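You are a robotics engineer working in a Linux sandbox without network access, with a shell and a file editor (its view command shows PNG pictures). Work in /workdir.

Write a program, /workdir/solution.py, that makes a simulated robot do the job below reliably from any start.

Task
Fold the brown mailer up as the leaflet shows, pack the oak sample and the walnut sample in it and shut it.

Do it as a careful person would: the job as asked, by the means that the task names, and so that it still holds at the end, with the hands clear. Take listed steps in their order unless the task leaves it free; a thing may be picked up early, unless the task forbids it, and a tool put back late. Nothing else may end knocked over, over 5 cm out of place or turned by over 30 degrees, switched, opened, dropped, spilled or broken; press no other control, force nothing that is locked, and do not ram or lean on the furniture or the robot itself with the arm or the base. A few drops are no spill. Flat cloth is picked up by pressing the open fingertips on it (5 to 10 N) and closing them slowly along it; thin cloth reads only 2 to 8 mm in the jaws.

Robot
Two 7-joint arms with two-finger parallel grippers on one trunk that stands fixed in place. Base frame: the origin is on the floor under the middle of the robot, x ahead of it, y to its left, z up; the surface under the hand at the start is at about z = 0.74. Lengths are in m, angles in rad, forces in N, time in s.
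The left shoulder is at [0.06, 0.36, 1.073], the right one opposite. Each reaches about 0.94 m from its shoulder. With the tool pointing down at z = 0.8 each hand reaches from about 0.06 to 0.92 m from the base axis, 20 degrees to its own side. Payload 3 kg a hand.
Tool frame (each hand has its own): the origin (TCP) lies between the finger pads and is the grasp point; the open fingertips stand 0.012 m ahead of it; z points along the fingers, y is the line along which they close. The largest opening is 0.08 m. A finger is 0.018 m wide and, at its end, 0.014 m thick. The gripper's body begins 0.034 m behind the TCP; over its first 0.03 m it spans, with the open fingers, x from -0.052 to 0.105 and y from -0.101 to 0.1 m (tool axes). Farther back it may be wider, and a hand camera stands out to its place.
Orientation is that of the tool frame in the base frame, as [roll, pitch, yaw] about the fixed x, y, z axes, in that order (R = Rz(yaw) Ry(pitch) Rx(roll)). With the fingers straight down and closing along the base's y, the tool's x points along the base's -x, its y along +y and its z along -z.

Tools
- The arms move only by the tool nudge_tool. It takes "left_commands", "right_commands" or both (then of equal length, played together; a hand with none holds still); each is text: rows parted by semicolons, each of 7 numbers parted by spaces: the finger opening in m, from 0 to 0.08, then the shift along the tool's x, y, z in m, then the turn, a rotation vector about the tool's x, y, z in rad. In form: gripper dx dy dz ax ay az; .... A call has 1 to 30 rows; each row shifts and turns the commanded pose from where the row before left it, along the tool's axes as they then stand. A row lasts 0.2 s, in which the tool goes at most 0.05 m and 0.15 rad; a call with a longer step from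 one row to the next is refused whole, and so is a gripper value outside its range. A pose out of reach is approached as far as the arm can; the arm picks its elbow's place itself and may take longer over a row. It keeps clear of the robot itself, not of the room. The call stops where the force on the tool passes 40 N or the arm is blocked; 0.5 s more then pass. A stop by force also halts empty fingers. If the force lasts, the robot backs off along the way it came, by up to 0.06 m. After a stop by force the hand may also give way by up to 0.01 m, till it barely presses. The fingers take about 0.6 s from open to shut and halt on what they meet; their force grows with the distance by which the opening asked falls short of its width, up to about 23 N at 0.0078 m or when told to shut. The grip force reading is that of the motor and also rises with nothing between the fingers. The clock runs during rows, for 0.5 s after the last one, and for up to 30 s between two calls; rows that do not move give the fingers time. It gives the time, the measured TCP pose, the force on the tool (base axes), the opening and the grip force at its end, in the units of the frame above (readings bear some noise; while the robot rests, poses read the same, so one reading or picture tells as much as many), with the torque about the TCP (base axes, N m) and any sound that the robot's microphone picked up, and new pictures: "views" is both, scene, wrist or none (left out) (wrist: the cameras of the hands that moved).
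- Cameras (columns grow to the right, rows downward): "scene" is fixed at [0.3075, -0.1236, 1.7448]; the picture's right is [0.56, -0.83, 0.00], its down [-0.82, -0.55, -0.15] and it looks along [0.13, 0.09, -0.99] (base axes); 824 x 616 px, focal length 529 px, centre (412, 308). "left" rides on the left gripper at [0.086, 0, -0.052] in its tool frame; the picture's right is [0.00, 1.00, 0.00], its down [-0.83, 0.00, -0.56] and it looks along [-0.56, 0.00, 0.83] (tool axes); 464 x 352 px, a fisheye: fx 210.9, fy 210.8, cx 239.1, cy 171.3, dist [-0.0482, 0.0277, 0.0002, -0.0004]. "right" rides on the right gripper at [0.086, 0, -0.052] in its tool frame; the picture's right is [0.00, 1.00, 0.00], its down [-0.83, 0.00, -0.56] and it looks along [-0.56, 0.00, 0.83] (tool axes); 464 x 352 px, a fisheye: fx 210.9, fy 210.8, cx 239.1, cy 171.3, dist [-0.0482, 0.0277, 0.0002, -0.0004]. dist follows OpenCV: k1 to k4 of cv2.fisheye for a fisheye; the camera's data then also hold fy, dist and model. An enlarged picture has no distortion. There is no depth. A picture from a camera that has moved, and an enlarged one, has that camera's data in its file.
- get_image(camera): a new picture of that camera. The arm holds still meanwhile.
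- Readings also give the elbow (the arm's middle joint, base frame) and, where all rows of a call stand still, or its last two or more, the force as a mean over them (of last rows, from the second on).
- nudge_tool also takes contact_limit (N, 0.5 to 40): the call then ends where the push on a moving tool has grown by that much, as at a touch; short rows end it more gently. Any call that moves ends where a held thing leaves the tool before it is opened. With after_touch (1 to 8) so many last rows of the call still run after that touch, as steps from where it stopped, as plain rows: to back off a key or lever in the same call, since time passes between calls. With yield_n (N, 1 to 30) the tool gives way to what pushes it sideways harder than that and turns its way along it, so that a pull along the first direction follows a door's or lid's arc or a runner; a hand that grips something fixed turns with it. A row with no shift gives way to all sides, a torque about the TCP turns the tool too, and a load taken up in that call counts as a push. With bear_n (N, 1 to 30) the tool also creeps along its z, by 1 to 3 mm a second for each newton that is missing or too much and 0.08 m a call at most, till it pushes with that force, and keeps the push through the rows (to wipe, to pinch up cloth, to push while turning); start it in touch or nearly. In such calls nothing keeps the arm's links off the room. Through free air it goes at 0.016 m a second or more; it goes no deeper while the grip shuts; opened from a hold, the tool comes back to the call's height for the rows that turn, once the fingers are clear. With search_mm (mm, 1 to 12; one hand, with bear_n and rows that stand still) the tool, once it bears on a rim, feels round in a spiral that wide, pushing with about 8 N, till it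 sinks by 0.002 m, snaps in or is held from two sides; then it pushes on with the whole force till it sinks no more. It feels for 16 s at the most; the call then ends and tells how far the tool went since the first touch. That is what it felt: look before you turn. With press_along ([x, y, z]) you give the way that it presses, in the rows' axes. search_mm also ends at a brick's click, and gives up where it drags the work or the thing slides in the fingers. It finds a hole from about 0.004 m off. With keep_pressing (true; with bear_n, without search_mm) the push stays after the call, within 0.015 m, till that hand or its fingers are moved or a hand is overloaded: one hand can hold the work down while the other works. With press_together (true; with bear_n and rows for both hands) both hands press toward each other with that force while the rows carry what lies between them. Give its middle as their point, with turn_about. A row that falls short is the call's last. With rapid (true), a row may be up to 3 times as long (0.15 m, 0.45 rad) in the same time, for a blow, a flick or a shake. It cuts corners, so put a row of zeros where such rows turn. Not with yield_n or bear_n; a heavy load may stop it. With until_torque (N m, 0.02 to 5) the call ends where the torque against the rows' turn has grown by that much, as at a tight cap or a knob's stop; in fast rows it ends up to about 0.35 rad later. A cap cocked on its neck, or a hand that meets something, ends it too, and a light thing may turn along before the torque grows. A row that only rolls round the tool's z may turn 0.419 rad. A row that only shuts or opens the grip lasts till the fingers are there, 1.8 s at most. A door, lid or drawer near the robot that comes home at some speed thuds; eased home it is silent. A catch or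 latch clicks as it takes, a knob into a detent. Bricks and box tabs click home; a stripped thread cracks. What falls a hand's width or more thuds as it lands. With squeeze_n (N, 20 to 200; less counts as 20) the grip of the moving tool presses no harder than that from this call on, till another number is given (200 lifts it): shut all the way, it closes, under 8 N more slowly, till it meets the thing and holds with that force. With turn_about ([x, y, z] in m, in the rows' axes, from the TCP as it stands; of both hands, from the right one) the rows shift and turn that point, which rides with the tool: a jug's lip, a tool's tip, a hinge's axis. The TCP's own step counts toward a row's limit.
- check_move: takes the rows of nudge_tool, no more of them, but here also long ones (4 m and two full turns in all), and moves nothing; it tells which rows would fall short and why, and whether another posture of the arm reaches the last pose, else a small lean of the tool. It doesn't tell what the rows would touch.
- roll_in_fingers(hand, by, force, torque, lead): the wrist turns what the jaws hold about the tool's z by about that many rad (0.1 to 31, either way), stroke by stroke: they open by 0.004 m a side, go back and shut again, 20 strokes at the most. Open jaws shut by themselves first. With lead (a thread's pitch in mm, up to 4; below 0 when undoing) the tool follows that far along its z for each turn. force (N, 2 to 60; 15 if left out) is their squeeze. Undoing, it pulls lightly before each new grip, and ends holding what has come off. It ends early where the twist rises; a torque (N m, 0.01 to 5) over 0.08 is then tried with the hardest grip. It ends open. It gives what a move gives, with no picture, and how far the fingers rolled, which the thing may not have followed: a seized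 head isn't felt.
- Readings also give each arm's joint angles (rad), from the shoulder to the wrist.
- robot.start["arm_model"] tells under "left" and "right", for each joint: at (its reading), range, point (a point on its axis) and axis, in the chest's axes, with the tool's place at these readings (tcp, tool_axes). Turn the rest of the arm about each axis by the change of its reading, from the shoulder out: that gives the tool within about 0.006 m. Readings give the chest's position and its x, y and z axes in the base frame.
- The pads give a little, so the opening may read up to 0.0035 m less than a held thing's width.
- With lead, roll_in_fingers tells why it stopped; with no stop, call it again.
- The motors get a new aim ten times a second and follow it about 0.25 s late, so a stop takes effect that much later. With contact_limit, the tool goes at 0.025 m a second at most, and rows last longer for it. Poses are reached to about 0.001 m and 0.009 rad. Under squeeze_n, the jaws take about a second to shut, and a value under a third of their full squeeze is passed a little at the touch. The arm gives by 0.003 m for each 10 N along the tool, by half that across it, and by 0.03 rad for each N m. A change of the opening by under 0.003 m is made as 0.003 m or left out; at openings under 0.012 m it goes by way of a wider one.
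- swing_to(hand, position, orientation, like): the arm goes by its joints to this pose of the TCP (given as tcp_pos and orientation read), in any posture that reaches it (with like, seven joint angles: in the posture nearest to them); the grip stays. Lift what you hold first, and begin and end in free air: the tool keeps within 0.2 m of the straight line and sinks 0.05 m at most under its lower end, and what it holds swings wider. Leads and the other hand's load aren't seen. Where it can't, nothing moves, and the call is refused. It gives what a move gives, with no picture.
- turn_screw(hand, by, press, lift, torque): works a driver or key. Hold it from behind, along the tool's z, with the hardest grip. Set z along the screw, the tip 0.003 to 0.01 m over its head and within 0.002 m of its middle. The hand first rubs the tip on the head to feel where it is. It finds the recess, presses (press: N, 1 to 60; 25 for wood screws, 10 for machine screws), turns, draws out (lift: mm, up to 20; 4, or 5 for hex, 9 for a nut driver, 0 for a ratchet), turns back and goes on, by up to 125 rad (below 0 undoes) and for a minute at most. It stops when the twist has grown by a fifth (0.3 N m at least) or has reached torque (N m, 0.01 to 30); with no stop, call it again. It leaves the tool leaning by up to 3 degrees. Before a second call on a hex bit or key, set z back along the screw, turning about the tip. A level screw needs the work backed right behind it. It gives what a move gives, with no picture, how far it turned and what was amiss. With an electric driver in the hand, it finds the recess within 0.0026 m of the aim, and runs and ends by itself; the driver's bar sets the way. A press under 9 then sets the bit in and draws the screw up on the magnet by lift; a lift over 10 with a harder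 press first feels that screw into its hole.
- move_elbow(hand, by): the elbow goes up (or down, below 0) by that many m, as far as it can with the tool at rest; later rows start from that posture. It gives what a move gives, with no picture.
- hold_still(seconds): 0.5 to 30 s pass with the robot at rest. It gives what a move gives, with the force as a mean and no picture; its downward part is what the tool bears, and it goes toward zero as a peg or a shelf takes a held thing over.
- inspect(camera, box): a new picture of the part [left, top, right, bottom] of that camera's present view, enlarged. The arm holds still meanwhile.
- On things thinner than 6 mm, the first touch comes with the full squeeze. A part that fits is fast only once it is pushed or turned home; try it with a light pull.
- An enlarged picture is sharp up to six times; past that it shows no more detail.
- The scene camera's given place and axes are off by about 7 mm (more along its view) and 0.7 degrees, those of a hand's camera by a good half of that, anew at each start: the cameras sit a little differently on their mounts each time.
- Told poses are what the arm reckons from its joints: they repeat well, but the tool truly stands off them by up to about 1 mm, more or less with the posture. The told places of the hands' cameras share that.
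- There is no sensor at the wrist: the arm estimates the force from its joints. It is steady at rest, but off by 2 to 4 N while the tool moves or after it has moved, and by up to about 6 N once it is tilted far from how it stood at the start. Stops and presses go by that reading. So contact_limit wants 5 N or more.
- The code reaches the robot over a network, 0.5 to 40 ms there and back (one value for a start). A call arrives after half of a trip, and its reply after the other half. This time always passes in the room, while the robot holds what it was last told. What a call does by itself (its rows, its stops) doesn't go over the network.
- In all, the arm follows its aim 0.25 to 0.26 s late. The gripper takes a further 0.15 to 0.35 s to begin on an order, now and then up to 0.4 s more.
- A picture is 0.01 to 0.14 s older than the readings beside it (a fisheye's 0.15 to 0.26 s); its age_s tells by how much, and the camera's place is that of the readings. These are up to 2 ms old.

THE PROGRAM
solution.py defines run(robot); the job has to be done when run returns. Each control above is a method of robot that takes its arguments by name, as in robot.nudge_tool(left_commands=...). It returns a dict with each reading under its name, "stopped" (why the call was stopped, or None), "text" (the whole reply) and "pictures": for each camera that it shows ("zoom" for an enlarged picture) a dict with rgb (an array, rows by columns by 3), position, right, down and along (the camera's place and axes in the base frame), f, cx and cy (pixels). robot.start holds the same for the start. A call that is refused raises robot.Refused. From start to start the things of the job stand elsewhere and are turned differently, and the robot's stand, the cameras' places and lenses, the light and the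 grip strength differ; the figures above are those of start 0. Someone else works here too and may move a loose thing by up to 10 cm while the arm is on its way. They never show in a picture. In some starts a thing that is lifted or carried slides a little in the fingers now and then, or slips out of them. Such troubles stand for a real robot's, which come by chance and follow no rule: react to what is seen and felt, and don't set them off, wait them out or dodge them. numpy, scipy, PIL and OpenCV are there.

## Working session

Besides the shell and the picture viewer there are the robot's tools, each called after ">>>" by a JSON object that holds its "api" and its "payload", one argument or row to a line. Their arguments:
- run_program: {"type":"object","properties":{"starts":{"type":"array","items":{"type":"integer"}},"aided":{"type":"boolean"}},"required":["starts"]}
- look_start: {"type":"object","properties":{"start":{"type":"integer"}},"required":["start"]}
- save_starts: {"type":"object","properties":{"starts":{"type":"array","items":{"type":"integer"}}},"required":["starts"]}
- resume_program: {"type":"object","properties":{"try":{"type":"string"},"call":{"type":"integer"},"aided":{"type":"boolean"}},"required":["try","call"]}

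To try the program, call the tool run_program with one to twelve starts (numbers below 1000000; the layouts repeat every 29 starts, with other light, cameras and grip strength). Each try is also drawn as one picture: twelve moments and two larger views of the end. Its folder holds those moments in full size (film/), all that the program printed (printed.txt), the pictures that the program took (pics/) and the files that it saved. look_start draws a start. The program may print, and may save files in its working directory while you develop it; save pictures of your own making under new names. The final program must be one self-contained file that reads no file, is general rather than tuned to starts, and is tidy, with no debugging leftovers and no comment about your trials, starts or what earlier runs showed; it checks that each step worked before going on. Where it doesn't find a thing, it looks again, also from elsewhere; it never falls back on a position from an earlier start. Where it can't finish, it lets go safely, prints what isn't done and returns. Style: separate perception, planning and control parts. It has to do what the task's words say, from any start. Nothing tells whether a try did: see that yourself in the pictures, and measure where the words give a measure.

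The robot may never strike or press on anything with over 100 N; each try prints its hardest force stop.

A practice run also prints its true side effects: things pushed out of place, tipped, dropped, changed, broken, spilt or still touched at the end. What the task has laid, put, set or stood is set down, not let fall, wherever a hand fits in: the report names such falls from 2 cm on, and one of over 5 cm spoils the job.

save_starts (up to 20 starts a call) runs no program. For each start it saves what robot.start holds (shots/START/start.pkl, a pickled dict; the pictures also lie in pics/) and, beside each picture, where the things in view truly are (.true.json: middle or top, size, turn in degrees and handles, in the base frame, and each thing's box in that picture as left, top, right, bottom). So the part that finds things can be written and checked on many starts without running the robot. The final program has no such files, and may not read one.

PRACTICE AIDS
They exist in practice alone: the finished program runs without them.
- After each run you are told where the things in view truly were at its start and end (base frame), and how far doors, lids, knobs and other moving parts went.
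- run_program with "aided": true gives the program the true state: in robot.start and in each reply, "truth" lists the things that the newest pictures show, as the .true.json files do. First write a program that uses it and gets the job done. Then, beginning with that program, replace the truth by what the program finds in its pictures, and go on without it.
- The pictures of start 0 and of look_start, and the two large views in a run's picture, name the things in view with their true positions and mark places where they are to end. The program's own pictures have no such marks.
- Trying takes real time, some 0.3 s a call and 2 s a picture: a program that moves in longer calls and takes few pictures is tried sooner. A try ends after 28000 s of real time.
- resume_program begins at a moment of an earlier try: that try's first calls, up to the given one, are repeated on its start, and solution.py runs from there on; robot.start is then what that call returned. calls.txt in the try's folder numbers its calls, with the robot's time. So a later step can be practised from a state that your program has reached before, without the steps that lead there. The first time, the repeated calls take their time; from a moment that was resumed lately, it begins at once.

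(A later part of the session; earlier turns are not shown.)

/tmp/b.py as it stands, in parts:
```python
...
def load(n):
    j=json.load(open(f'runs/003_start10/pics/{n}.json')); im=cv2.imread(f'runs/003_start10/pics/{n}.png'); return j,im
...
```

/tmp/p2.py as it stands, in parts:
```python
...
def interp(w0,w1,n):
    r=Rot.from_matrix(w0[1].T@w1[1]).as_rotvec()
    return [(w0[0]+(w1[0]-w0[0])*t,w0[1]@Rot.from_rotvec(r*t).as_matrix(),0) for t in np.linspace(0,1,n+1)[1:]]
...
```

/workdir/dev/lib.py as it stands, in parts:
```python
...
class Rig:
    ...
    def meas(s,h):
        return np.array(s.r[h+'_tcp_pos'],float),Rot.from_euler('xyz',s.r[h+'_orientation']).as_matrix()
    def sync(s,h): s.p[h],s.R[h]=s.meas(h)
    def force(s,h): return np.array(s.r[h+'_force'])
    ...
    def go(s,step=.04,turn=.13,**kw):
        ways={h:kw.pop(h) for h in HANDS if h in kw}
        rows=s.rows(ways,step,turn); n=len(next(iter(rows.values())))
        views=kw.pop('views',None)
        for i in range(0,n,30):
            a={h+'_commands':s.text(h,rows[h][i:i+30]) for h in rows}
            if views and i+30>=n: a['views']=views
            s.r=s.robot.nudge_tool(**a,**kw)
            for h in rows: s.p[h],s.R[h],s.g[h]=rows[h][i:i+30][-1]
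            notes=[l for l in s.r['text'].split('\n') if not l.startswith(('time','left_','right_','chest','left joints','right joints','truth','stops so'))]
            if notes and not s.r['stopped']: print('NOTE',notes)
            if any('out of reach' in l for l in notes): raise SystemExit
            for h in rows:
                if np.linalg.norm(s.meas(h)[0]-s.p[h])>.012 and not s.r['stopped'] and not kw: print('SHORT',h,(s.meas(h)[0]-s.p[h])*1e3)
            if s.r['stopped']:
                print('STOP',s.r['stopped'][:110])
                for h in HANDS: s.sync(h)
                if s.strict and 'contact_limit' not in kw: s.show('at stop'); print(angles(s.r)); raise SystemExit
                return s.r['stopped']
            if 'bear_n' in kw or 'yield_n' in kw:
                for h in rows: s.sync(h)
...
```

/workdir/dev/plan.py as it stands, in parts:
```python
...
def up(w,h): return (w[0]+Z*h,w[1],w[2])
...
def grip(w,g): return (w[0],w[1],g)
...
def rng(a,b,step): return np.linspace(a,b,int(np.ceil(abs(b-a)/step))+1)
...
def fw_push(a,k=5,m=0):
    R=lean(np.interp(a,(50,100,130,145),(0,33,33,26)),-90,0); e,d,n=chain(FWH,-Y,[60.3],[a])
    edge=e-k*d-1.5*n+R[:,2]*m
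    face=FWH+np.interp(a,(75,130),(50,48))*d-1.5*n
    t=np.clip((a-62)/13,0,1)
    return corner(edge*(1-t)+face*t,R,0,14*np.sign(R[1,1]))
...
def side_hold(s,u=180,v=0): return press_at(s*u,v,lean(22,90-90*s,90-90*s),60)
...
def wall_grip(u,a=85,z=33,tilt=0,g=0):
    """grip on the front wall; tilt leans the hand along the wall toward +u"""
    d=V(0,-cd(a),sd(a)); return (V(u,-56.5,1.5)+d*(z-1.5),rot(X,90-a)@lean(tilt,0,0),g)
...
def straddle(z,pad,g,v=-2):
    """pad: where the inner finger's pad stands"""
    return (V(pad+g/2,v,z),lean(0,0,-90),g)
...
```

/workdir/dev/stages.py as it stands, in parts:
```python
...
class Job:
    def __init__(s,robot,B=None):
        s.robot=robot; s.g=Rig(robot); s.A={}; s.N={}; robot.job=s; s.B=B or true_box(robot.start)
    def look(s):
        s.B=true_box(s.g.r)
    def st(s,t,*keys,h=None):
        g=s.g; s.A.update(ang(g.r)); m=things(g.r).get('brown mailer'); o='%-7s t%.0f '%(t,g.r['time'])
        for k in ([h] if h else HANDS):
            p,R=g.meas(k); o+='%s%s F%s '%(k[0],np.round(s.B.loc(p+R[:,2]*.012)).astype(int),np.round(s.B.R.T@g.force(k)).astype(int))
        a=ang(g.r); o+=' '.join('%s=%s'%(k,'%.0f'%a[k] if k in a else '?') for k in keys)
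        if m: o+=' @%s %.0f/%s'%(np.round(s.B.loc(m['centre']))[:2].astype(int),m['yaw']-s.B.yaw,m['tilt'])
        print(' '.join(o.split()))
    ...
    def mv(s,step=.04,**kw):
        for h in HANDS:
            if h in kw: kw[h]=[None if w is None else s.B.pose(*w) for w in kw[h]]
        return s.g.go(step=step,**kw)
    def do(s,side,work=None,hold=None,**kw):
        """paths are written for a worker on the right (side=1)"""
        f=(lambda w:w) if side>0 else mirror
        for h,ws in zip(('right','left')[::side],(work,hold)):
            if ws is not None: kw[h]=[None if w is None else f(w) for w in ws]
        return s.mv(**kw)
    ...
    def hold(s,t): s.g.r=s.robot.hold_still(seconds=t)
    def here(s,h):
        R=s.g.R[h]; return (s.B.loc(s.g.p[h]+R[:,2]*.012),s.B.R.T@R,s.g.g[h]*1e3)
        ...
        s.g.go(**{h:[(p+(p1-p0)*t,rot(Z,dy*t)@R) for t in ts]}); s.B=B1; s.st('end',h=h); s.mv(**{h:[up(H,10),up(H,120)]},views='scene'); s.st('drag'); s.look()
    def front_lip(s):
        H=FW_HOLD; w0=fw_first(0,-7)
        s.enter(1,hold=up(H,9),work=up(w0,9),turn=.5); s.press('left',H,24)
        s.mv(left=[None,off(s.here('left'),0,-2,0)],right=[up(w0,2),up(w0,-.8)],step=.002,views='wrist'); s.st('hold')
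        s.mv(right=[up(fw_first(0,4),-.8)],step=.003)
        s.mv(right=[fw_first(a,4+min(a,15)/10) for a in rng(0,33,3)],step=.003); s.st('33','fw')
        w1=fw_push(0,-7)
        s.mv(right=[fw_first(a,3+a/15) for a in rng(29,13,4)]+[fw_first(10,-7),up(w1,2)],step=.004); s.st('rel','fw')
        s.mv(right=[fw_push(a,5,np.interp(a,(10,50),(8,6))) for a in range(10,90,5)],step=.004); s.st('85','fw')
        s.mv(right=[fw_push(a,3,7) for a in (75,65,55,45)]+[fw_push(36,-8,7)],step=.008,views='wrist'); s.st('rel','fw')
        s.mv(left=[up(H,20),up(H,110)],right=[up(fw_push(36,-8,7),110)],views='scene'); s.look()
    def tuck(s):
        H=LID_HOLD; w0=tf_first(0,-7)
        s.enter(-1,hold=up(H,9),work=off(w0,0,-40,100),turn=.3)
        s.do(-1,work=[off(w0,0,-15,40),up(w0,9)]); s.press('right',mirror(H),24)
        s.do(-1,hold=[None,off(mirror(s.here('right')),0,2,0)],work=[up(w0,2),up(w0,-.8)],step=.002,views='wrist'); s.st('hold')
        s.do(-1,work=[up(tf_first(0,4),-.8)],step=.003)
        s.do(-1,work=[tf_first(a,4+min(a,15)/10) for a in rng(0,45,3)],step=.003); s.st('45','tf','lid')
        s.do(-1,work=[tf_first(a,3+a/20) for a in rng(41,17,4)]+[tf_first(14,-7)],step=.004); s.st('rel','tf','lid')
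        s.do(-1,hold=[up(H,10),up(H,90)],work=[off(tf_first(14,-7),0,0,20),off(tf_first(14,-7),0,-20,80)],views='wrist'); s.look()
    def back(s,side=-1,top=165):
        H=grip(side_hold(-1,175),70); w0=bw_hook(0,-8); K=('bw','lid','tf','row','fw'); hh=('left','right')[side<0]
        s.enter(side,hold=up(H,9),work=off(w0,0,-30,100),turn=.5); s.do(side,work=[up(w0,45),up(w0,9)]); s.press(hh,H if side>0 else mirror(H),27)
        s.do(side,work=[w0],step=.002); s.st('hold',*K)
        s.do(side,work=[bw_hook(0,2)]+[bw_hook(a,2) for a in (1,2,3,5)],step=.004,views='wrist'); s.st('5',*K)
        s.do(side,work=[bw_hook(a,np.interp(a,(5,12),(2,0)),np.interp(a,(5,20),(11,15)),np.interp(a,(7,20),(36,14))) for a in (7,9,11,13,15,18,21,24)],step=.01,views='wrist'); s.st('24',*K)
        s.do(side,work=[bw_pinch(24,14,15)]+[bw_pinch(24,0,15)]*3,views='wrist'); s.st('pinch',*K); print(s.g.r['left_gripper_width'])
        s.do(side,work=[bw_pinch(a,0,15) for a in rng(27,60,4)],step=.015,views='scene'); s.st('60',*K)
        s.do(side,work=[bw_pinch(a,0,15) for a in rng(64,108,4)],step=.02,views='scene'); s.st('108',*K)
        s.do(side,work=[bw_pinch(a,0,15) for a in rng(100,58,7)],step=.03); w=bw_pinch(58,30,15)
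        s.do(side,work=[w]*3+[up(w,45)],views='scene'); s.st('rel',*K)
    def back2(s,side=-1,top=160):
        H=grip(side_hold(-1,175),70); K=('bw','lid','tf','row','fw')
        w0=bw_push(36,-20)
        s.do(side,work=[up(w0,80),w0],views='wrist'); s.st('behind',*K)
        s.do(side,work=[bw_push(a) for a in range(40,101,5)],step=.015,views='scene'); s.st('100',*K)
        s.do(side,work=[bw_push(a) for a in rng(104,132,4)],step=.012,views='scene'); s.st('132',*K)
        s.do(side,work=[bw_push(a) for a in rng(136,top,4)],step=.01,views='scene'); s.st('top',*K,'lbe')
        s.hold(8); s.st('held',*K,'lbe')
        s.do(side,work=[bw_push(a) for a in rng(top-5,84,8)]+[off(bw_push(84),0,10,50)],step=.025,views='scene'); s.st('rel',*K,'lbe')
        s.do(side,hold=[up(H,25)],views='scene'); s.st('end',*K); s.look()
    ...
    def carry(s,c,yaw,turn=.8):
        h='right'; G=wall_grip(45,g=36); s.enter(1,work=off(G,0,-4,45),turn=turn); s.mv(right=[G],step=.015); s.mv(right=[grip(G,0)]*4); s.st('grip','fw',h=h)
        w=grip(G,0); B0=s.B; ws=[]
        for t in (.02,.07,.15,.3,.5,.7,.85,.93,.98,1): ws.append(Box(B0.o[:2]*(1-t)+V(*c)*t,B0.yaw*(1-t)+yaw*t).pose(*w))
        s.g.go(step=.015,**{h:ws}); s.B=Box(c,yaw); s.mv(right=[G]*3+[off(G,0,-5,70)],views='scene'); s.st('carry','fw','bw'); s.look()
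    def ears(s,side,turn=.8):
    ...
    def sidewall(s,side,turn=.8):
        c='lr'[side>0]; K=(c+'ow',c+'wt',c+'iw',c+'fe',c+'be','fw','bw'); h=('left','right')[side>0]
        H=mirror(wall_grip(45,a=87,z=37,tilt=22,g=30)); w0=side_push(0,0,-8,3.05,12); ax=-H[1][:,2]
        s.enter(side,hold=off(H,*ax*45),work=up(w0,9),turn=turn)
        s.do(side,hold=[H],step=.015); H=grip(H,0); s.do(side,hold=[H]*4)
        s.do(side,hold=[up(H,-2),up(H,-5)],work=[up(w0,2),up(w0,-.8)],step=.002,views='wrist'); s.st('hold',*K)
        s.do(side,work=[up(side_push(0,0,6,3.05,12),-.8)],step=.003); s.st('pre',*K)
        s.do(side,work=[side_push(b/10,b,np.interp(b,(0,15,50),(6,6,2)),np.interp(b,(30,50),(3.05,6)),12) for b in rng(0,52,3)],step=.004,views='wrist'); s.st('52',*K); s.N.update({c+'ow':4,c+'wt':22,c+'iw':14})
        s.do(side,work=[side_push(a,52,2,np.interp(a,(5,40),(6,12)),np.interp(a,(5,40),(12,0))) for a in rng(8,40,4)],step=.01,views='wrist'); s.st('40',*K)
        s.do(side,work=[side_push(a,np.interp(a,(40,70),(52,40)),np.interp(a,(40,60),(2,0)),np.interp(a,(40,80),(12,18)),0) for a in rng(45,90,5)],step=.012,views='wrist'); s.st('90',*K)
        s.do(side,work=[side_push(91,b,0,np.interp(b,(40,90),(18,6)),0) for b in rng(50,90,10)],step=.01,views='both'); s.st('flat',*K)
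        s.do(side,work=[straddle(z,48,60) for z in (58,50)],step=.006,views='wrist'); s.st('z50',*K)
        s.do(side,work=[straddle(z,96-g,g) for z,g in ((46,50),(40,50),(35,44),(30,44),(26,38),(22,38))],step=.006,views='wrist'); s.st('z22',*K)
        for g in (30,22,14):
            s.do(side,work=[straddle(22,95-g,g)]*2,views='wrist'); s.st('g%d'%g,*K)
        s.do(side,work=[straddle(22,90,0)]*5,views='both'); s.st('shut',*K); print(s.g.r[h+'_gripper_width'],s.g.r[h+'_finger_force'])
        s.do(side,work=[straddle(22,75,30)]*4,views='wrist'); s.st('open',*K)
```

>>> {"api": "run_program", "payload": {
  "starts": [29,1,39,58],
  "aided": true
}}

```text
start 29: the program ran to its end; ended at 73 s after 18 calls; force stops 0; side effects: mailer is still touched; picture: runs/060_start29/film.png
truly, at the start (base frame, m): brown mailer middle [0.397, 0.05, 0.741], turned -93.0 degrees; oak sample middle [0.394, -0.258, 0.748], turned 83.0 degrees; brown mailer inside top [0.401, 0.05, 0.743], turned -93.0 degrees; walnut sample middle [0.621, -0.184, 0.748], turned -27.0 degrees; end bracket middle [0.525, -0.438, 0.757], turned 5.0 degrees; brown mailer left lid wing middle [0.576, 0.144, 0.741], turned to 0.0 degrees (shut 90.0, open 0.0); brown mailer lid middle [0.569, 0.04, 0.741], turned to -0.0 degrees (shut 90.0, open 0.0); brown mailer tuck flap middle [0.651, 0.035, 0.741], turned to -0.0 degrees (shut 90.0, open 0.0); brown mailer left back ear middle [0.49, 0.16, 0.741], turned to 0.0 degrees (shut 90.0, open 0.0); brown mailer back wall middle [0.484, 0.045, 0.741], turned to -0.0 degrees (shut 90.0, open 0.0); mailer leaflet middle [0.861, 0.013, 0.873], turned -87.0 degrees; brown mailer right lid wing middle [0.564, -0.065,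 0.741], turned to 0.0 degrees (shut 90.0, open 0.0); brown mailer right inner wall middle [0.386, -0.141, 0.741], turned to 0.0 degrees (shut 90.0, open 0.0); chain link middle [0.413, -0.525, 0.757], turned 0.0 degrees; brown mailer left outer wall middle [0.405, 0.174, 0.741], turned to -0.0 degrees (shut 90.0, open 0.0); brown mailer right back ear middle [0.476, -0.07, 0.741], turned to 0.0 degrees (shut 90.0, open 0.0)
truly, at the end (base frame, m): brown mailer middle [0.4, 0.049, 0.741], turned -92.0 degrees; oak sample middle [0.394, -0.258, 0.748], turned 83.0 degrees; brown mailer inside top [0.404, 0.049, 0.743], turned -92.0 degrees; walnut sample middle [0.621, -0.184, 0.748], turned -27.0 degrees; brown mailer back wall middle [0.487, 0.046, 0.741], turned to 0.0 degrees (shut 90.0, open 0.0); brown mailer front wall middle [0.336, 0.052, 0.771], turned to 74.2 degrees (shut 90.0, open 0.0); brown mailer right front ear middle [0.331, -0.063, 0.77], turned to 0.0 degrees (shut 90.0, open 0.0); brown mailer left outer wall middle [0.405, 0.173, 0.742], turned to 0.0 degrees (shut 90.0, open 0.0); brown mailer left back ear middle [0.49, 0.16, 0.742], turned to 0.0 degrees (shut 90.0, open 0.0); brown mailer left front ear middle [0.34, 0.166, 0.77], turned to 0.0 degrees (shut 90.0, open 0.0); brown mailer left wall top middle [0.406, 0.207, 0.742], turned to -0.0 degrees (shut 90.0, open 0.0); brown mailer right outer wall middle [0.395, -0.075, 0.741], turned to 0.0 degrees (shut 90.0, open 0.0); brown mailer lid middle [0.573, 0.042, 0.741], turned to -0.0 degrees (shut 90.0, open 0.0); brown mailer right back ear middle [0.481, -0.069, 0.742], turned to 0.0 degrees (shut 90.0, open 0.0); brown mailer left inner wall middle [0.408, 0.24, 0.742], turned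 to -0.0 degrees (shut 90.0, open 0.0); brown mailer left lid wing middle [0.577, 0.147, 0.742], turned to 0.0 degrees (shut 90.0, open 0.0)
truly, parts that move: brown mailer left lid wing turns from 90 (shut) to 0 (open) degrees: 0 at the start, 0 to 0 on the way, 0 at the end; brown mailer lid turns from 90 (shut) to 0 (open) degrees: -0 at the start, -0 to -0 on the way, -0 at the end; brown mailer tuck flap turns from 90 (shut) to 0 (open) degrees: -0 at the start, -0 to -0 on the way, -0 at the end; brown mailer left back ear turns from 90 (shut) to 0 (open) degrees: 0 at the start, 0 to 0 on the way, 0 at the end; brown mailer back wall turns from 90 (shut) to 0 (open) degrees: -0 at the start, -0 to -0 on the way, 0 at the end; brown mailer right lid wing turns from 90 (shut) to 0 (open) degrees: 0 at the start, 0 to 0 on the way, 0 at the end; brown mailer right inner wall turns from 90 (shut) to 0 (open) degrees: 0 at the start, 0 to 0 on the way, -0 at the end; brown mailer left outer wall turns from 90 (shut) to 0 (open) degrees: -0 at the start, -0 to -0 on the way, 0 at the end
press 21 21
33 t15 r[ 43 -119 30] F[ 3 -11 3] fw=28 @[1 2] 0/0
rel t18 r[ 42 -138 2] F[ 0 0 -1] fw=10 @[1 3] 1/0
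130 t26 r[ 40 -38 33] F[-3 -2 2] fw=124 @[1 3] 1/0
rel t29 r[ 41 -119 42] F[-1 2 0] fw=61 @[1 3] 1/0
held t40 r[ 40 -37 33] F[-2 -1 3] fw=124 @[1 3] 1/0
rel t42 r[ 42 -119 42] F[-1 2 -1] fw=73 @[1 3] 1/0
held t70 r[ 41 -37 33] F[-3 -2 2] fw=125 @[1 3] 1/0
rel t73 r[ 42 -119 42] F[ 0 0 -1] fw=74 @[1 3] 1/0

start 1: the program ran to its end; ended at 75 s after 19 calls; force stops 0; side effects: mailer is still touched; picture: runs/060_start1/film.png
truly, at the start (base frame, m): brown mailer middle [0.459, 0.042, 0.741], turned -97.0 degrees; oak sample middle [0.474, -0.322, 0.748], turned 7.0 degrees; brown mailer inside top [0.463, 0.041, 0.743], turned -97.0 degrees; walnut sample middle [0.594, -0.222, 0.748], turned -96.0 degrees; end bracket middle [0.525, -0.438, 0.757], turned 5.0 degrees; brown mailer left lid wing middle [0.644, 0.124, 0.741], turned to 0.0 degrees (shut 90.0, open 0.0); mailer leaflet middle [0.867, -0.019, 0.873], turned -88.0 degrees; chain link middle [0.413, -0.525, 0.757], turned 0.0 degrees; brown mailer left back ear middle [0.559, 0.145, 0.741], turned to 0.0 degrees (shut 90.0, open 0.0); brown mailer lid middle [0.631, 0.02, 0.741], turned to -0.0 degrees (shut 90.0, open 0.0); brown mailer tuck flap middle [0.712, 0.01, 0.741], turned to -0.0 degrees (shut 90.0, open 0.0); brown mailer back wall middle [0.546, 0.031, 0.741], turned to -0.0 degrees (shut 90.0, open 0.0); brown mailer left outer wall middle [0.475, 0.165, 0.741], turned to -0.0 degrees (shut 90.0, open 0.0); brown mailer left wall top middle [0.479, 0.199, 0.741], turned to 0.0 degrees (shut 90.0, open 0.0); chain link middle [0.408, -0.62, 0.757], turned -6.0 degrees; brown mailer left inner wall middle [0.483, 0.232, 0.741], turned to 0.0 degrees (shut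 90.0, open 0.0)
truly, at the end (base frame, m): brown mailer middle [0.463, 0.04, 0.741], turned -96.0 degrees; oak sample middle [0.474, -0.322, 0.748], turned 7.0 degrees; brown mailer inside top [0.467, 0.04, 0.743], turned -96.0 degrees; walnut sample middle [0.594, -0.222, 0.748], turned -96.0 degrees; brown mailer back wall middle [0.55, 0.031, 0.742], turned to 0.0 degrees (shut 90.0, open 0.0); brown mailer front wall middle [0.398, 0.047, 0.77], turned to 73.1 degrees (shut 90.0, open 0.0); brown mailer right front ear middle [0.387, -0.067, 0.769], turned to 0.0 degrees (shut 90.0, open 0.0); brown mailer left outer wall middle [0.476, 0.164, 0.742], turned to 0.0 degrees (shut 90.0, open 0.0); brown mailer left back ear middle [0.561, 0.146, 0.742], turned to 0.0 degrees (shut 90.0, open 0.0); brown mailer left front ear middle [0.411, 0.161, 0.769], turned to 0.0 degrees (shut 90.0, open 0.0); brown mailer left wall top middle [0.48, 0.197, 0.742], turned to -0.0 degrees (shut 90.0, open 0.0); brown mailer right outer wall middle [0.45, -0.083, 0.741], turned to 0.0 degrees (shut 90.0, open 0.0); brown mailer lid middle [0.635, 0.022, 0.742], turned to -0.0 degrees (shut 90.0, open 0.0); brown mailer right back ear middle [0.536, -0.083, 0.742], turned to 0.0 degrees (shut 90.0, open 0.0); brown mailer left inner wall middle [0.483, 0.23, 0.742], turned to -0.0 degrees (shut 90.0, open 0.0); brown mailer left lid wing middle [0.646, 0.126, 0.742], turned to 0.0 degrees (shut 90.0, open 0.0)
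truly, parts that move: brown mailer left lid wing turns from 90 (shut) to 0 (open) degrees: 0 at the start, 0 to 0 on the way, 0 at the end; brown mailer left back ear turns from 90 (shut) to 0 (open) degrees: 0 at the start, 0 to 0 on the way, 0 at the end; brown mailer lid turns from 90 (shut) to 0 (open) degrees: -0 at the start, -0 to -0 on the way, -0 at the end; brown mailer tuck flap turns from 90 (shut) to 0 (open) degrees: -0 at the start, -0 to -0 on the way, -0 at the end; brown mailer back wall turns from 90 (shut) to 0 (open) degrees: -0 at the start, -0 to -0 on the way, 0 at the end; brown mailer left outer wall turns from 90 (shut) to 0 (open) degrees: -0 at the start, -0 to -0 on the way, 0 at the end; brown mailer left wall top turns from 90 (shut) to 0 (open) degrees: 0 at the start, 0 to 0 on the way, -0 at the end; brown mailer left inner wall turns from 90 (shut) to 0 (open) degrees: 0 at the start, 0 to 0 on the way, -0 at the end
press 18 24
33 t16 r[ 43 -120 30] F[ 5 -8 -3] fw=26 @[0 4] 1/0
rel t20 r[ 41 -140 1] F[3 0 1] fw=8 @[0 4] 1/0
130 t28 r[ 40 -40 33] F[-1 -2 5] fw=123 @[1 4] 1/0
rel t31 r[ 40 -121 41] F[ 0 1 -1] fw=61 @[1 4] 1/0
held t42 r[ 40 -40 33] F[ 0 -2 3] fw=123 @[1 4] 1/0
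rel t44 r[ 40 -121 41] F[0 1 0] fw=72 @[1 4] 1/0
held t73 r[ 40 -40 32] F[-1 -4 3] fw=124 @[1 4] 1/0
rel t75 r[ 41 -121 41] F[0 0 0] fw=73 @[1 4] 1/0

start 39: the program ran to its end; ended at 72 s after 17 calls; force stops 0; side effects: mailer is still touched; picture: runs/060_start39/film.png
truly, at the start (base frame, m): brown mailer middle [0.418, 0.173, 0.741], turned -87.0 degrees; oak sample middle [0.544, -0.087, 0.748], turned -79.0 degrees; brown mailer inside top [0.422, 0.173, 0.743], turned -87.0 degrees; walnut sample middle [0.442, -0.185, 0.748], turned 109.0 degrees; brown mailer left back ear middle [0.497, 0.293, 0.741], turned to 0.0 degrees (shut 90.0, open 0.0); brown mailer left lid wing middle [0.585, 0.287, 0.741], turned to 0.0 degrees (shut 90.0, open 0.0); brown mailer left wall top middle [0.409, 0.331, 0.741], turned to 0.0 degrees (shut 90.0, open 0.0); brown mailer left inner wall middle [0.407, 0.364, 0.741], turned to 0.0 degrees (shut 90.0, open 0.0); brown mailer left outer wall middle [0.411, 0.297, 0.741], turned to -0.0 degrees (shut 90.0, open 0.0); brown mailer back wall middle [0.505, 0.178, 0.741], turned to -0.0 degrees (shut 90.0, open 0.0); brown mailer lid middle [0.59, 0.183, 0.741], turned to -0.0 degrees (shut 90.0, open 0.0); red sanding drum middle [0.543, 0.543, 0.75], turned 90.0 degrees; brown mailer tuck flap middle [0.672, 0.187, 0.741], turned to -0.0 degrees (shut 90.0, open 0.0); brown mailer left front ear middle [0.326, 0.283, 0.741], turned to -0.0 degrees (shut 90.0, open 0.0); end bracket middle [0.525, -0.338, 0.757], turned 5.0 degrees; knurled screw middle [0.718, 0.543, 0.764], turned 90.0 degrees
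truly, at the end (base frame, m): brown mailer middle [0.42, 0.173, 0.741], turned -86.0 degrees; oak sample middle [0.544, -0.087, 0.748], turned -79.0 degrees; brown mailer inside top [0.424, 0.173, 0.743], turned -86.0 degrees; walnut sample middle [0.442, -0.185, 0.748], turned 109.0 degrees; brown mailer back wall middle [0.507, 0.179, 0.742], turned to 0.0 degrees (shut 90.0, open 0.0); brown mailer front wall middle [0.356, 0.168, 0.771], turned to 74.2 degrees (shut 90.0, open 0.0); brown mailer right front ear middle [0.365, 0.053, 0.77], turned to 0.0 degrees (shut 90.0, open 0.0); brown mailer left outer wall middle [0.411, 0.296, 0.742], turned to 0.0 degrees (shut 90.0, open 0.0); brown mailer left back ear middle [0.497, 0.294, 0.742], turned to 0.0 degrees (shut 90.0, open 0.0); brown mailer left front ear middle [0.348, 0.282, 0.77], turned to 0.0 degrees (shut 90.0, open 0.0); brown mailer left wall top middle [0.409, 0.33, 0.742], turned to -0.0 degrees (shut 90.0, open 0.0); brown mailer right outer wall middle [0.43, 0.049, 0.741], turned to 0.0 degrees (shut 90.0, open 0.0); brown mailer lid middle [0.592, 0.185, 0.742], turned to -0.0 degrees (shut 90.0, open 0.0); brown mailer right back ear middle [0.514, 0.064, 0.742], turned to 0.0 degrees (shut 90.0, open 0.0); brown mailer left inner wall middle [0.406, 0.363, 0.742], turned to -0.0 degrees (shut 90.0, open 0.0); brown mailer left lid wing middle [0.585, 0.29, 0.742], turned to 0.0 degrees (shut 90.0, open 0.0)
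truly, parts that move: brown mailer left back ear turns from 90 (shut) to 0 (open) degrees: 0 at the start, 0 to 0 on the way, 0 at the end; brown mailer left lid wing turns from 90 (shut) to 0 (open) degrees: 0 at the start, 0 to 0 on the way, 0 at the end; brown mailer left wall top turns from 90 (shut) to 0 (open) degrees: 0 at the start, 0 to 0 on the way, -0 at the end; brown mailer left inner wall turns from 90 (shut) to 0 (open) degrees: 0 at the start, 0 to 0 on the way, -0 at the end; brown mailer left outer wall turns from 90 (shut) to 0 (open) degrees: -0 at the start, -0 to -0 on the way, 0 at the end; brown mailer back wall turns from 90 (shut) to 0 (open) degrees: -0 at the start, -0 to -0 on the way, 0 at the end; brown mailer lid turns from 90 (shut) to 0 (open) degrees: -0 at the start, -0 to -0 on the way, -0 at the end; brown mailer tuck flap turns from 90 (shut) to 0 (open) degrees: -0 at the start, -0 to -0 on the way, -0 at the end
press 21 21
33 t14 r[ 43 -120 30] F[ 7 -10 -1] fw=26 @[0 3] 1/0
rel t17 r[ 42 -137 2] F[ 2 -2 0] fw=10 @[0 3] 1/0
130 t25 r[ 41 -38 34] F[ 2 -1 5] fw=125 @[0 3] 1/0
rel t28 r[ 42 -119 42] F[1 0 0] fw=62 @[0 3] 1/0
held t38 r[ 41 -37 33] F[ 1 -1 3] fw=126 @[0 2] 1/0
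rel t41 r[ 41 -119 42] F[ 3 0 -2] fw=74 @[0 2] 1/0
held t69 r[ 42 -38 33] F[ 1 -1 3] fw=126 @[0 2] 1/0
rel t72 r[ 42 -119 42] F[ 2 -1 0] fw=74 @[0 2] 1/0

start 58: the program ran to its end; ended at 73 s after 18 calls; force stops 0; side effects: mailer is still touched; picture: runs/060_start58/film.png
truly, at the start (base frame, m): brown mailer middle [0.397, 0.05, 0.741], turned -93.0 degrees; oak sample middle [0.394, -0.258, 0.748], turned 83.0 degrees; brown mailer inside top [0.401, 0.05, 0.743], turned -93.0 degrees; walnut sample middle [0.621, -0.184, 0.748], turned -27.0 degrees; brown mailer left lid wing middle [0.576, 0.144, 0.741], turned to 0.0 degrees (shut 90.0, open 0.0); brown mailer left back ear middle [0.49, 0.159, 0.741], turned to 0.0 degrees (shut 90.0, open 0.0); brown mailer lid middle [0.569, 0.039, 0.741], turned to -0.0 degrees (shut 90.0, open 0.0); brown mailer back wall middle [0.484, 0.045, 0.741], turned to -0.0 degrees (shut 90.0, open 0.0); brown mailer tuck flap middle [0.651, 0.034, 0.741], turned to -0.0 degrees (shut 90.0, open 0.0); brown mailer left outer wall middle [0.405, 0.174, 0.741], turned to -0.0 degrees (shut 90.0, open 0.0); end bracket middle [0.525, -0.438, 0.757], turned 5.0 degrees; brown mailer left wall top middle [0.407, 0.207, 0.741], turned to 0.0 degrees (shut 90.0, open 0.0); brown mailer right lid wing middle [0.564, -0.065, 0.741], turned to 0.0 degrees (shut 90.0, open 0.0); brown mailer left inner wall middle [0.409, 0.241, 0.741], turned to 0.0 degrees (shut 90.0, open 0.0); brown mailer right back ear middle [0.476, -0.07, 0.741], turned to 0.0 degrees (shut 90.0, open 0.0); brown mailer left front ear middle [0.319, 0.17, 0.741], turned to -0.0 degrees (shut 90.0, open 0.0)
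truly, at the end (base frame, m): brown mailer middle [0.4, 0.049, 0.741], turned -92.0 degrees; oak sample middle [0.394, -0.258, 0.748], turned 83.0 degrees; brown mailer inside top [0.404, 0.049, 0.743], turned -92.0 degrees; walnut sample middle [0.621, -0.184, 0.748], turned -27.0 degrees; brown mailer back wall middle [0.487, 0.046, 0.741], turned to 0.0 degrees (shut 90.0, open 0.0); brown mailer front wall middle [0.335, 0.051, 0.771], turned to 74.0 degrees (shut 90.0, open 0.0); brown mailer right front ear middle [0.331, -0.064, 0.77], turned to 0.0 degrees (shut 90.0, open 0.0); brown mailer left outer wall middle [0.404, 0.173, 0.741], turned to 0.0 degrees (shut 90.0, open 0.0); brown mailer left back ear middle [0.49, 0.161, 0.742], turned to 0.0 degrees (shut 90.0, open 0.0); brown mailer left front ear middle [0.34, 0.166, 0.77], turned to 0.0 degrees (shut 90.0, open 0.0); brown mailer left wall top middle [0.406, 0.207, 0.742], turned to -0.0 degrees (shut 90.0, open 0.0); brown mailer right outer wall middle [0.395, -0.075, 0.741], turned to 0.0 degrees (shut 90.0, open 0.0); brown mailer lid middle [0.572, 0.043, 0.741], turned to -0.0 degrees (shut 90.0, open 0.0); brown mailer right back ear middle [0.481, -0.069, 0.742], turned to 0.0 degrees (shut 90.0, open 0.0); brown mailer left inner wall middle [0.407, 0.24, 0.742], turned to -0.0 degrees (shut 90.0, open 0.0); brown mailer left lid wing middle [0.577, 0.147, 0.742], turned to 0.0 degrees (shut 90.0, open 0.0)
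truly, parts that move: brown mailer left lid wing turns from 90 (shut) to 0 (open) degrees: 0 at the start, 0 to 0 on the way, 0 at the end; brown mailer left back ear turns from 90 (shut) to 0 (open) degrees: 0 at the start, 0 to 0 on the way, 0 at the end; brown mailer lid turns from 90 (shut) to 0 (open) degrees: -0 at the start, -0 to -0 on the way, -0 at the end; brown mailer back wall turns from 90 (shut) to 0 (open) degrees: -0 at the start, -0 to -0 on the way, 0 at the end; brown mailer tuck flap turns from 90 (shut) to 0 (open) degrees: -0 at the start, -0 to -0 on the way, -0 at the end; brown mailer left outer wall turns from 90 (shut) to 0 (open) degrees: -0 at the start, -0 to -0 on the way, 0 at the end; brown mailer left wall top turns from 90 (shut) to 0 (open) degrees: 0 at the start, 0 to 0 on the way, -0 at the end; brown mailer right lid wing turns from 90 (shut) to 0 (open) degrees: 0 at the start, 0 to 0 on the way, 0 at the end
press 20 20
33 t15 r[ 45 -120 31] F[ 2 -9 -2] fw=28 @[1 3] 2/0
rel t18 r[ 42 -137 2] F[ 3 -2 -1] fw=10 @[1 3] 2/0
130 t26 r[ 42 -39 34] F[ 2 -2 5] fw=124 @[1 3] 2/0
rel t29 r[ 43 -120 43] F[ 2 -1 0] fw=61 @[1 3] 2/0
held t40 r[ 42 -38 34] F[-1 -4 3] fw=125 @[1 3] 2/0
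rel t42 r[ 43 -120 42] F[ 1 -1 0] fw=73 @[1 3] 2/0
held t70 r[ 43 -38 32] F[ 1 -2 2] fw=125 @[1 3] 2/0
rel t73 r[ 43 -120 43] F[1 0 0] fw=74 @[1 3] 2/0
```

```bash
cd /workdir; python3 - <<'E'
s=open('/workdir/dev/stages.py').read()
a=s.index("        s.mv(right=[fw_push(a,5,np.interp(a,(10,50),(8,6))) for a in range(10,90,5)]"); b=s.index("    def tuck(s):")
s=s[:a]+'''        s.mv(right=[fw_push(a,5,np.interp(a,(10,50),(8,6))) for a in range(10,135,5)],step=.005)
        s.mv(right=[fw_push(a) for a in rng(133,top,2)],step=.003); s.st('top','fw'); s.hold(7); s.st('held','fw','rfe')
        s.mv(right=[fw_push(a,3,7) for a in (130,115,100,85,72)]+[fw_push(68,-8,7)],step=.012,views='wrist'); s.st('rel','fw','rfe')
        s.mv(left=[up(H,20),up(H,110)],right=[up(fw_push(68,-8,7),110)],views='scene'); s.look()
'''+s[b:]
s=s.replace("def front_lip(s):","def front_wall(s,top=148):")
s=s.replace("    def back2(s,side=-1,top=160):\n        H=grip(side_hold(-1,175),70); K=('bw','lid','tf','row','fw')\n","").replace("def back(s,side=-1,top=165)","def back(s,side=-1,top=148)")
s=s.replace("for a in rng(136,top,4)],step=.01","for a in rng(134,top,2)],step=.004")
a=s.index("        for g in (30,22,14):")
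s=s[:a]+'''        for g in (30,22,14):
            s.do(side,work=[straddle(22,95-g,g)]*2,views='wrist'); s.st('g%d'%g,*K)
        s.do(side,work=[straddle(23,90,0)]*5,views='wrist'); s.st('shut',*K); print(s.g.r[h+'_gripper_width'])
        s.seat(side)
    def seat(s,side):
        c='lr'[side>0]; K=(c+'ow',c+'wt',c+'iw','fw','bw'); h=('left','right')[side>0]; hh=('left','right')[side<0]; z=23; n=0; f0=s.g.force(h)[2]
        for i in range(16):
            f=s.g.force(h)[2]-f0
            if f<26 and z>4: z-=min(3,(30-f)/3); s.do(side,work=[straddle(z,90,0)],step=.002,views='wrist')
            else: s.hold(3)
            n+=s.g.r['text'].count('click'); s.st('z%.0f/%d'%(z,n),*K,h=h)
            if n>=2: break
        s.do(side,work=[straddle(21,90,0)],step=.004); s.do(side,work=[straddle(21,75,30)]*4); s.g.sync(h)
        s.do(side,work=[straddle(120,75,30)],views='wrist'); s.st('open',*K)
        p,R,g=s.here(hh); s.mv(**{hh:[(p+Z*5,R,0)]}); s.mv(**{hh:[(p+Z*5,R,30)]*4}); s.g.sync(hh); s.mv(**{hh:[(p-R[:,2]*90,R,30)]},views='scene'); s.st('end',*K); s.look()
'''
s=s.replace("wall_grip(45,a=87,z=37,tilt=22,g=30)","wall_grip(45,a=89,z=37,tilt=22,g=30)")
s=s.replace("s.g=Rig(robot);","s.g=Rig(robot); s.quiet=False;").replace("    def st(s,t,*keys,h=None):\n","    def st(s,t,*keys,h=None):\n        if s.quiet and t not in s.quiet: return\n")
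open('/workdir/dev/stages.py','w').write(s)
s=open('/workdir/dev/lib.py').read()
s=s.replace("'truth','stops so'))]","'truth','stops so','heard'))]").replace("if np.linalg.norm(s.meas(h)[0]-s.p[h])>.012 and","if np.linalg.norm(s.meas(h)[0]+s.force(h)/-2800-s.p[h])>.008 and")
s=s.replace("if s.strict and 'contact_limit' not in kw:","if s.strict and 'contact_limit' not in kw and 'left the tool' not in s.r['stopped']:")
open('/workdir/dev/lib.py','w').write(s)
E
cat > solution.py <<'E'
import sys; sys.path.insert(0,'/workdir/dev')
from stages import *
def run(robot):
    s=Job(robot); s.quiet=('top','held','rel','108','carry','end')
    s.front_wall(); s.tuck(); s.back(-1); s.carry((.52,.09),-90)
    s.quiet=('end',); s.ears(1); s.ears(-1); s.quiet=False; s.sidewall(1)
E
```

```text
(no output)
```

>>> {"api": "run_program", "payload": {
  "starts": [0],
  "aided": true
}}

```text
start 0: the program ran to its end; ended at 307 s after 124 calls; force stops 0; side effects: none; picture: runs/061_start0/film.png
truly, at the start (base frame, m): brown mailer middle [0.397, 0.05, 0.741], turned -93.0 degrees; oak sample middle [0.394, -0.258, 0.748], turned 83.0 degrees; brown mailer inside top [0.401, 0.05, 0.743], turned -93.0 degrees; walnut sample middle [0.621, -0.184, 0.748], turned -27.0 degrees; brown mailer left lid wing middle [0.576, 0.144, 0.741], turned to 0.0 degrees (shut 90.0, open 0.0); brown mailer left back ear middle [0.49, 0.159, 0.741], turned to 0.0 degrees (shut 90.0, open 0.0); brown mailer lid middle [0.569, 0.039, 0.741], turned to -0.0 degrees (shut 90.0, open 0.0); brown mailer back wall middle [0.484, 0.045, 0.741], turned to -0.0 degrees (shut 90.0, open 0.0); brown mailer tuck flap middle [0.651, 0.034, 0.741], turned to -0.0 degrees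 (shut 90.0, open 0.0); brown mailer left outer wall middle [0.405, 0.174, 0.741], turned to -0.0 degrees (shut 90.0, open 0.0); brown mailer left wall top middle [0.407, 0.207, 0.741], turned to 0.0 degrees (shut 90.0, open 0.0); brown mailer left inner wall middle [0.409, 0.241, 0.741], turned to 0.0 degrees (shut 90.0, open 0.0); end bracket middle [0.525, -0.438, 0.757], turned 5.0 degrees; brown mailer right lid wing middle [0.564, -0.065, 0.741], turned to 0.0 degrees (shut 90.0, open 0.0); brown mailer right back ear middle [0.476, -0.07, 0.741], turned to 0.0 degrees (shut 90.0, open 0.0); brown mailer left front ear middle [0.319, 0.17, 0.741], turned to -0.0 degrees (shut 90.0, open 0.0)
truly, at the end (base frame, m): brown mailer middle [0.524, 0.12, 0.741], turned -90.0 degrees; oak sample middle [0.394, -0.258, 0.748], turned 83.0 degrees; brown mailer inside top [0.528, 0.12, 0.743], turned -90.0 degrees; walnut sample middle [0.621, -0.184, 0.748], turned -27.0 degrees; brown mailer right lid wing middle [0.58, 0.016, 0.858], turned to -0.1 degrees (shut 90.0, open 0.0); brown mailer right wall top middle [0.525, 0.03, 0.803], turned to 78.4 degrees (shut 90.0, open 0.0); brown mailer right inner wall middle [0.525, 0.033, 0.774], turned to 100.8 degrees (shut 90.0, open 0.0); brown mailer right outer wall middle [0.525, 0.026, 0.772], turned to 89.6 degrees (shut 90.0, open 0.0); brown mailer left front ear middle [0.491, 0.209, 0.771], turned to 92.1 degrees (shut 90.0, open 0.0); brown mailer right front ear middle [0.493, 0.029, 0.771], turned to 89.5 degrees (shut 90.0, open 0.0); brown mailer right back ear middle [0.557, 0.03, 0.772], turned to 89.5 degrees (shut 90.0, open 0.0); brown mailer lid middle [0.579, 0.12, 0.857], turned to 6.3 degrees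 (shut 90.0, open 0.0); brown mailer left lid wing middle [0.578, 0.225, 0.858], turned to 0.0 degrees (shut 90.0, open 0.0); brown mailer tuck flap middle [0.573, 0.12, 0.939], turned to 0.8 degrees (shut 90.0, open 0.0); brown mailer front wall middle [0.467, 0.119, 0.772], turned to 88.7 degrees (shut 90.0, open 0.0); brown mailer left back ear middle [0.556, 0.212, 0.772], turned to 84.5 degrees (shut 90.0, open 0.0)
truly, parts that move: brown mailer left lid wing turns from 90 (shut) to 0 (open) degrees: 0 at the start, 0 to 0 on the way, 0 at the end; brown mailer left back ear turns from 90 (shut) to 0 (open) degrees: 0 at the start, -14.3 to 143.9 on the way, 84.5 at the end; brown mailer lid turns from 90 (shut) to 0 (open) degrees: -0 at the start, -0 to 23.8 on the way, 6.3 at the end; brown mailer back wall turns from 90 (shut) to 0 (open) degrees: -0 at the start, -0 to 142.9 on the way, 87.7 at the end; brown mailer tuck flap turns from 90 (shut) to 0 (open) degrees: -0 at the start, -16.4 to 42.8 on the way, 0.8 at the end; brown mailer left outer wall turns from 90 (shut) to 0 (open) degrees: -0 at the start, -0 to 0.6 on the way, 0.2 at the end; brown mailer left wall top turns from 90 (shut) to 0 (open) degrees: 0 at the start, -0.3 to 0 on the way, -0.2 at the end; brown mailer left inner wall turns from 90 (shut) to 0 (open) degrees: 0 at the start, 0 to 0.4 on the way, 0.2 at the end
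be=? fw=89 bw=78 @[1 1] -1/0
pre t258 l[-45 -56 36] F[-3 -1 18] r[261 -2 9] F[11 -2 2] row=0 rwt=-0 riw=0 rfe=92 rbe=? fw=89 bw=78 @[0 1] 0/0
52 t263 l[-46 -56 36] F[-5 -1 17] r[236 -2 62] F[6 0 2] row=0 rwt=39 riw=15 rfe=92 rbe=86 fw=89 bw=78 @[-1 2] 0/0
40 t265 l[-46 -56 36] F[-5 0 17] r[187 -3 92] F[ 3 -1 1] row=24 rwt=59 riw=14 rfe=92 rbe=86 fw=89 bw=78 @[-1 1] 0/0
90 t268 l[-46 -56 36] F[-5 0 17] r[110 -3 100] F[ 3 -1 2] row=67 rwt=64 riw=10 rfe=92 rbe=86 fw=89 bw=78 @[-1 2] 0/0
flat t269 l[-46 -56 36] F[-4 0 16] r[79 -3 68] F[ 2 -3 3] row=83 rwt=77 riw=18 rfe=92 rbe=92 fw=89 bw=78 @[-1 2] 0/0
z50 t271 l[-46 -56 36] F[-5 0 18] r[78 -3 52] F[ 0 -2 5] row=87 rwt=57 riw=56 rfe=92 rbe=96 fw=89 bw=78 @[-1 2] 0/0
z22 t273 l[-46 -56 36] F[-5 1 16] r[77 -3 22] F[ 0 -1 2] row=89 rwt=66 riw=83 rfe=92 rbe=90 fw=89 bw=80 @[-1 2] 0/0
g30 t274 l[-46 -56 36] F[-4 1 16] r[80 -3 22] F[-1 -2 1] row=89 rwt=64 riw=90 rfe=92 rbe=89 fw=89 bw=80 @[-1 2] -1/0
g22 t276 l[-45 -56 36] F[-3 0 16] r[84 -3 22] F[-1 -1 1] row=89 rwt=63 riw=100 rfe=91 rbe=89 fw=89 bw=80 @[0 2] -1/0
STOP stopped in row 2 (right hand): the held thing left the tool; the commanded pose is now the measured one
g14 t278 l[-45 -56 36] F[1 2 3] r[88 -2 22] F[-1 -2 2] row=90 rwt=62 riw=110 rfe=90 rbe=90 fw=89 bw=81 @[1 2] -1/0
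shut t279 l[-45 -56 36] F[0 1 2] r[90 -2 22] F[ 0 -2 2] row=90 rwt=63 riw=117 rfe=90 rbe=90 fw=89 bw=81 @[1 2] -1/0
0.009
z20/0 t280 r[90 -2 22] F[ 2 -4 7] row=90 rwt=63 riw=116 fw=89 bw=82 @[0 2] -1/0
z17/0 t281 r[90 -2 22] F[ 4 -6 13] row=90 rwt=63 riw=116 fw=89 bw=82 @[0 2] 0/0
z14/0 t282 r[90 -2 22] F[ 7 -8 21] row=90 rwt=63 riw=116 fw=88 bw=82 @[0 2] 0/0
z11/0 t283 r[90 -2 22] F[ 7 -8 26] row=90 rwt=63 riw=116 fw=88 bw=82 @[0 2] 0/0
z9/0 t284 r[89 -1 21] F[ 8 -8 29] row=90 rwt=64 riw=116 fw=88 bw=82 @[0 2] 0/0
z9/0 t287 r[89 -1 20] F[ 7 -7 27] row=90 rwt=66 riw=114 fw=88 bw=82 @[-1 2] 0/0
z7/0 t288 r[89 -1 20] F[ 8 -8 32] row=90 rwt=66 riw=114 fw=88 bw=82 @[-1 2] 0/0
z7/0 t292 r[89 -1 20] F[ 6 -6 28] row=90 rwt=70 riw=110 fw=88 bw=82 @[-1 2] 0/0
z6/0 t292 r[89 0 19] F[ 9 -8 34] row=90 rwt=70 riw=110 fw=88 bw=82 @[-1 2] 0/0
z6/0 t296 r[89 0 19] F[ 7 -5 32] row=90 rwt=75 riw=105 fw=88 bw=83 @[-1 3] 0/0
z6/2 t299 r[88 0 18] F[ 5 -4 28] row=90 rwt=80 riw=101 fw=88 bw=83 @[-1 3] 0/0
open t304 l[-45 -56 36] F[-1 2 2] r[ 91 -2 119] F[ 2 -2 1] row=90 rwt=78 riw=101 fw=89 bw=? @[0 2] -1/0
end t307 l[-78 -58 120] F[0 2 1] r[ 90 -3 119] F[ 1 -2 1] row=90 rwt=78 riw=101 fw=89 bw=? @[1 3] 0/0
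```

```bash
cd /workdir; head -22 runs/061_start0/printed.txt | cut -c1-170; tail -3 runs/061_start0/calls.txt; ls runs/061_start0/pics | tail -4
```

```text
press 21 21
rel t18 l[-24 17 8] F[-1 6 16] r[ 42 -138 3] F[ 1 -2 3] fw=10 @[1 3] 2/0
top t28 l[-24 18 8] F[-1 7 16] r[ 41 -30 26] F[ 3 -4 9] fw=139 @[1 3] 2/0
held t36 l[-24 18 8] F[-1 6 16] r[ 41 -29 25] F[ 3 -4 8] fw=140 rfe=-11 @[1 3] 2/0
rel t39 l[-24 18 8] F[-1 6 17] r[ 42 -93 50] F[2 0 0] fw=82 rfe=-1 @[1 3] 2/0
press 13 20
rel t64 l[-25 300 19] F[-2 0 0] r[ 59 171 5] F[ 4 -9 21] tf=16 lid=0 @[2 0] 1/0
press 27 27
0.0025
108 t94 l[ 1 -30 192] F[2 3 4] r[175 0 6] F[ 3 -5 27] bw=106 lid=16 tf=-16 row=-0 fw=82 @[ 0 -1] 0/0
rel t97 l[ 0 119 242] F[-1 3 -1] r[175 0 6] F[ 2 -5 27] bw=46 lid=9 tf=3 row=-0 fw=82 @[ 0 -1] 0/0
top t112 l[ 0 3 46] F[-1 -5 20] r[175 0 6] F[ 2 -4 28] bw=140 lid=17 tf=2 row=0 fw=82 lbe=-7 @[ 0 -1] 0/0
held t121 l[ 0 4 43] F[ 1 -1 11] r[175 0 6] F[ 3 -4 27] bw=143 lid=14 tf=2 row=0 fw=82 lbe=-14 @[ 0 -1] 0/0
rel t125 l[-14 63 251] F[-1 2 0] r[175 0 6] F[ 3 -5 28] bw=85 lid=10 tf=2 row=0 fw=82 lbe=-1 @[ 0 -1] 0/0
end t126 l[-14 64 250] F[-1 2 1] r[174 0 30] F[ 1 -1 -1] bw=85 lid=10 tf=2 row=0 fw=82 @[ 1 -1] 0/0
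carry t143 l[-145 -53 250] F[ 1 2 -1] r[ 46 -64 103] F[ 1 -4 1] fw=83 bw=76 @[-31 1] 0/0
press 22 28
end t191 l[-172 1 117] F[-2 2 -1] r[218 -30 126] F[ 2 -2 -1] rfe=92 rbe=86 fw=? bw=? lid=? @[-1 6] 1/0
press 20 27
end t239 l[-220 -28 126] F[0 1 1] r[173 -1 116] F[ 1 -2 -1] lfe=92 lbe=? fw=? bw=? lid=? @[-1 9] 1/0
swing right [-0.01  0.03  0.5   2.24 -0.24  0.99  0.64] [-0.166, 0.031, 0.656, 2.238, -0.243, 0.991, 0.641] 3.5s None [ 0.4 -0.2 -0.2]
hold t257 l[-45 -56 37] F[-3 -1 17] r[270 -4 9] F[ 1 -2 1] row=0 rwt=-0 riw=0 rfe=92 rbe=? fw=89 bw=78 @[1 1] -1/0
122 304.4 s nudge_tool
123 306.1 s nudge_tool
124 307.3 s nudge_tool
147_right.json
147_right.png
150_scene.json
150_scene.png
```

```bash
cd /workdir; sed -n '42,56p' runs/061_start0/calls.txt | tr '\n' ';'; ls runs/061_start0/pics | grep scene.png | tr '\n' ' '; python3 - <<'E'
import json,glob
for f in sorted(glob.glob('/workdir/runs/061_start0/pics/*scene*.json'))[:14]:
    d=json.load(open(f)); print(f[-16:], list(d.keys()) if isinstance(d,dict) else len(d)); break
E
```

```text
42 101.0 s nudge_tool;43 107.0 s nudge_tool;44 110.3 s nudge_tool;45 112.5 s nudge_tool;46 121.0 s hold_still;47 124.7 s nudge_tool;48 125.5 s nudge_tool;49 128.4 s nudge_tool;50 132.6 s swing_to;51 134.2 s nudge_tool;52 135.5 s nudge_tool;53 137.4 s nudge_tool;54 140.7 s nudge_tool;55 142.7 s nudge_tool;56 144.8 s nudge_tool;000_scene.png 020_scene.png 050_scene.png 051_scene.png 053_scene.png 055_scene.png 056_scene.png 057_scene.png 060_scene.png 061_scene.png 070_scene.png 091_scene.png 111_scene.png 125_scene.png 150_scene.png s/000_scene.json ['position', 'right', 'down', 'along', 'f', 'cx', 'cy', 'age_s']
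```

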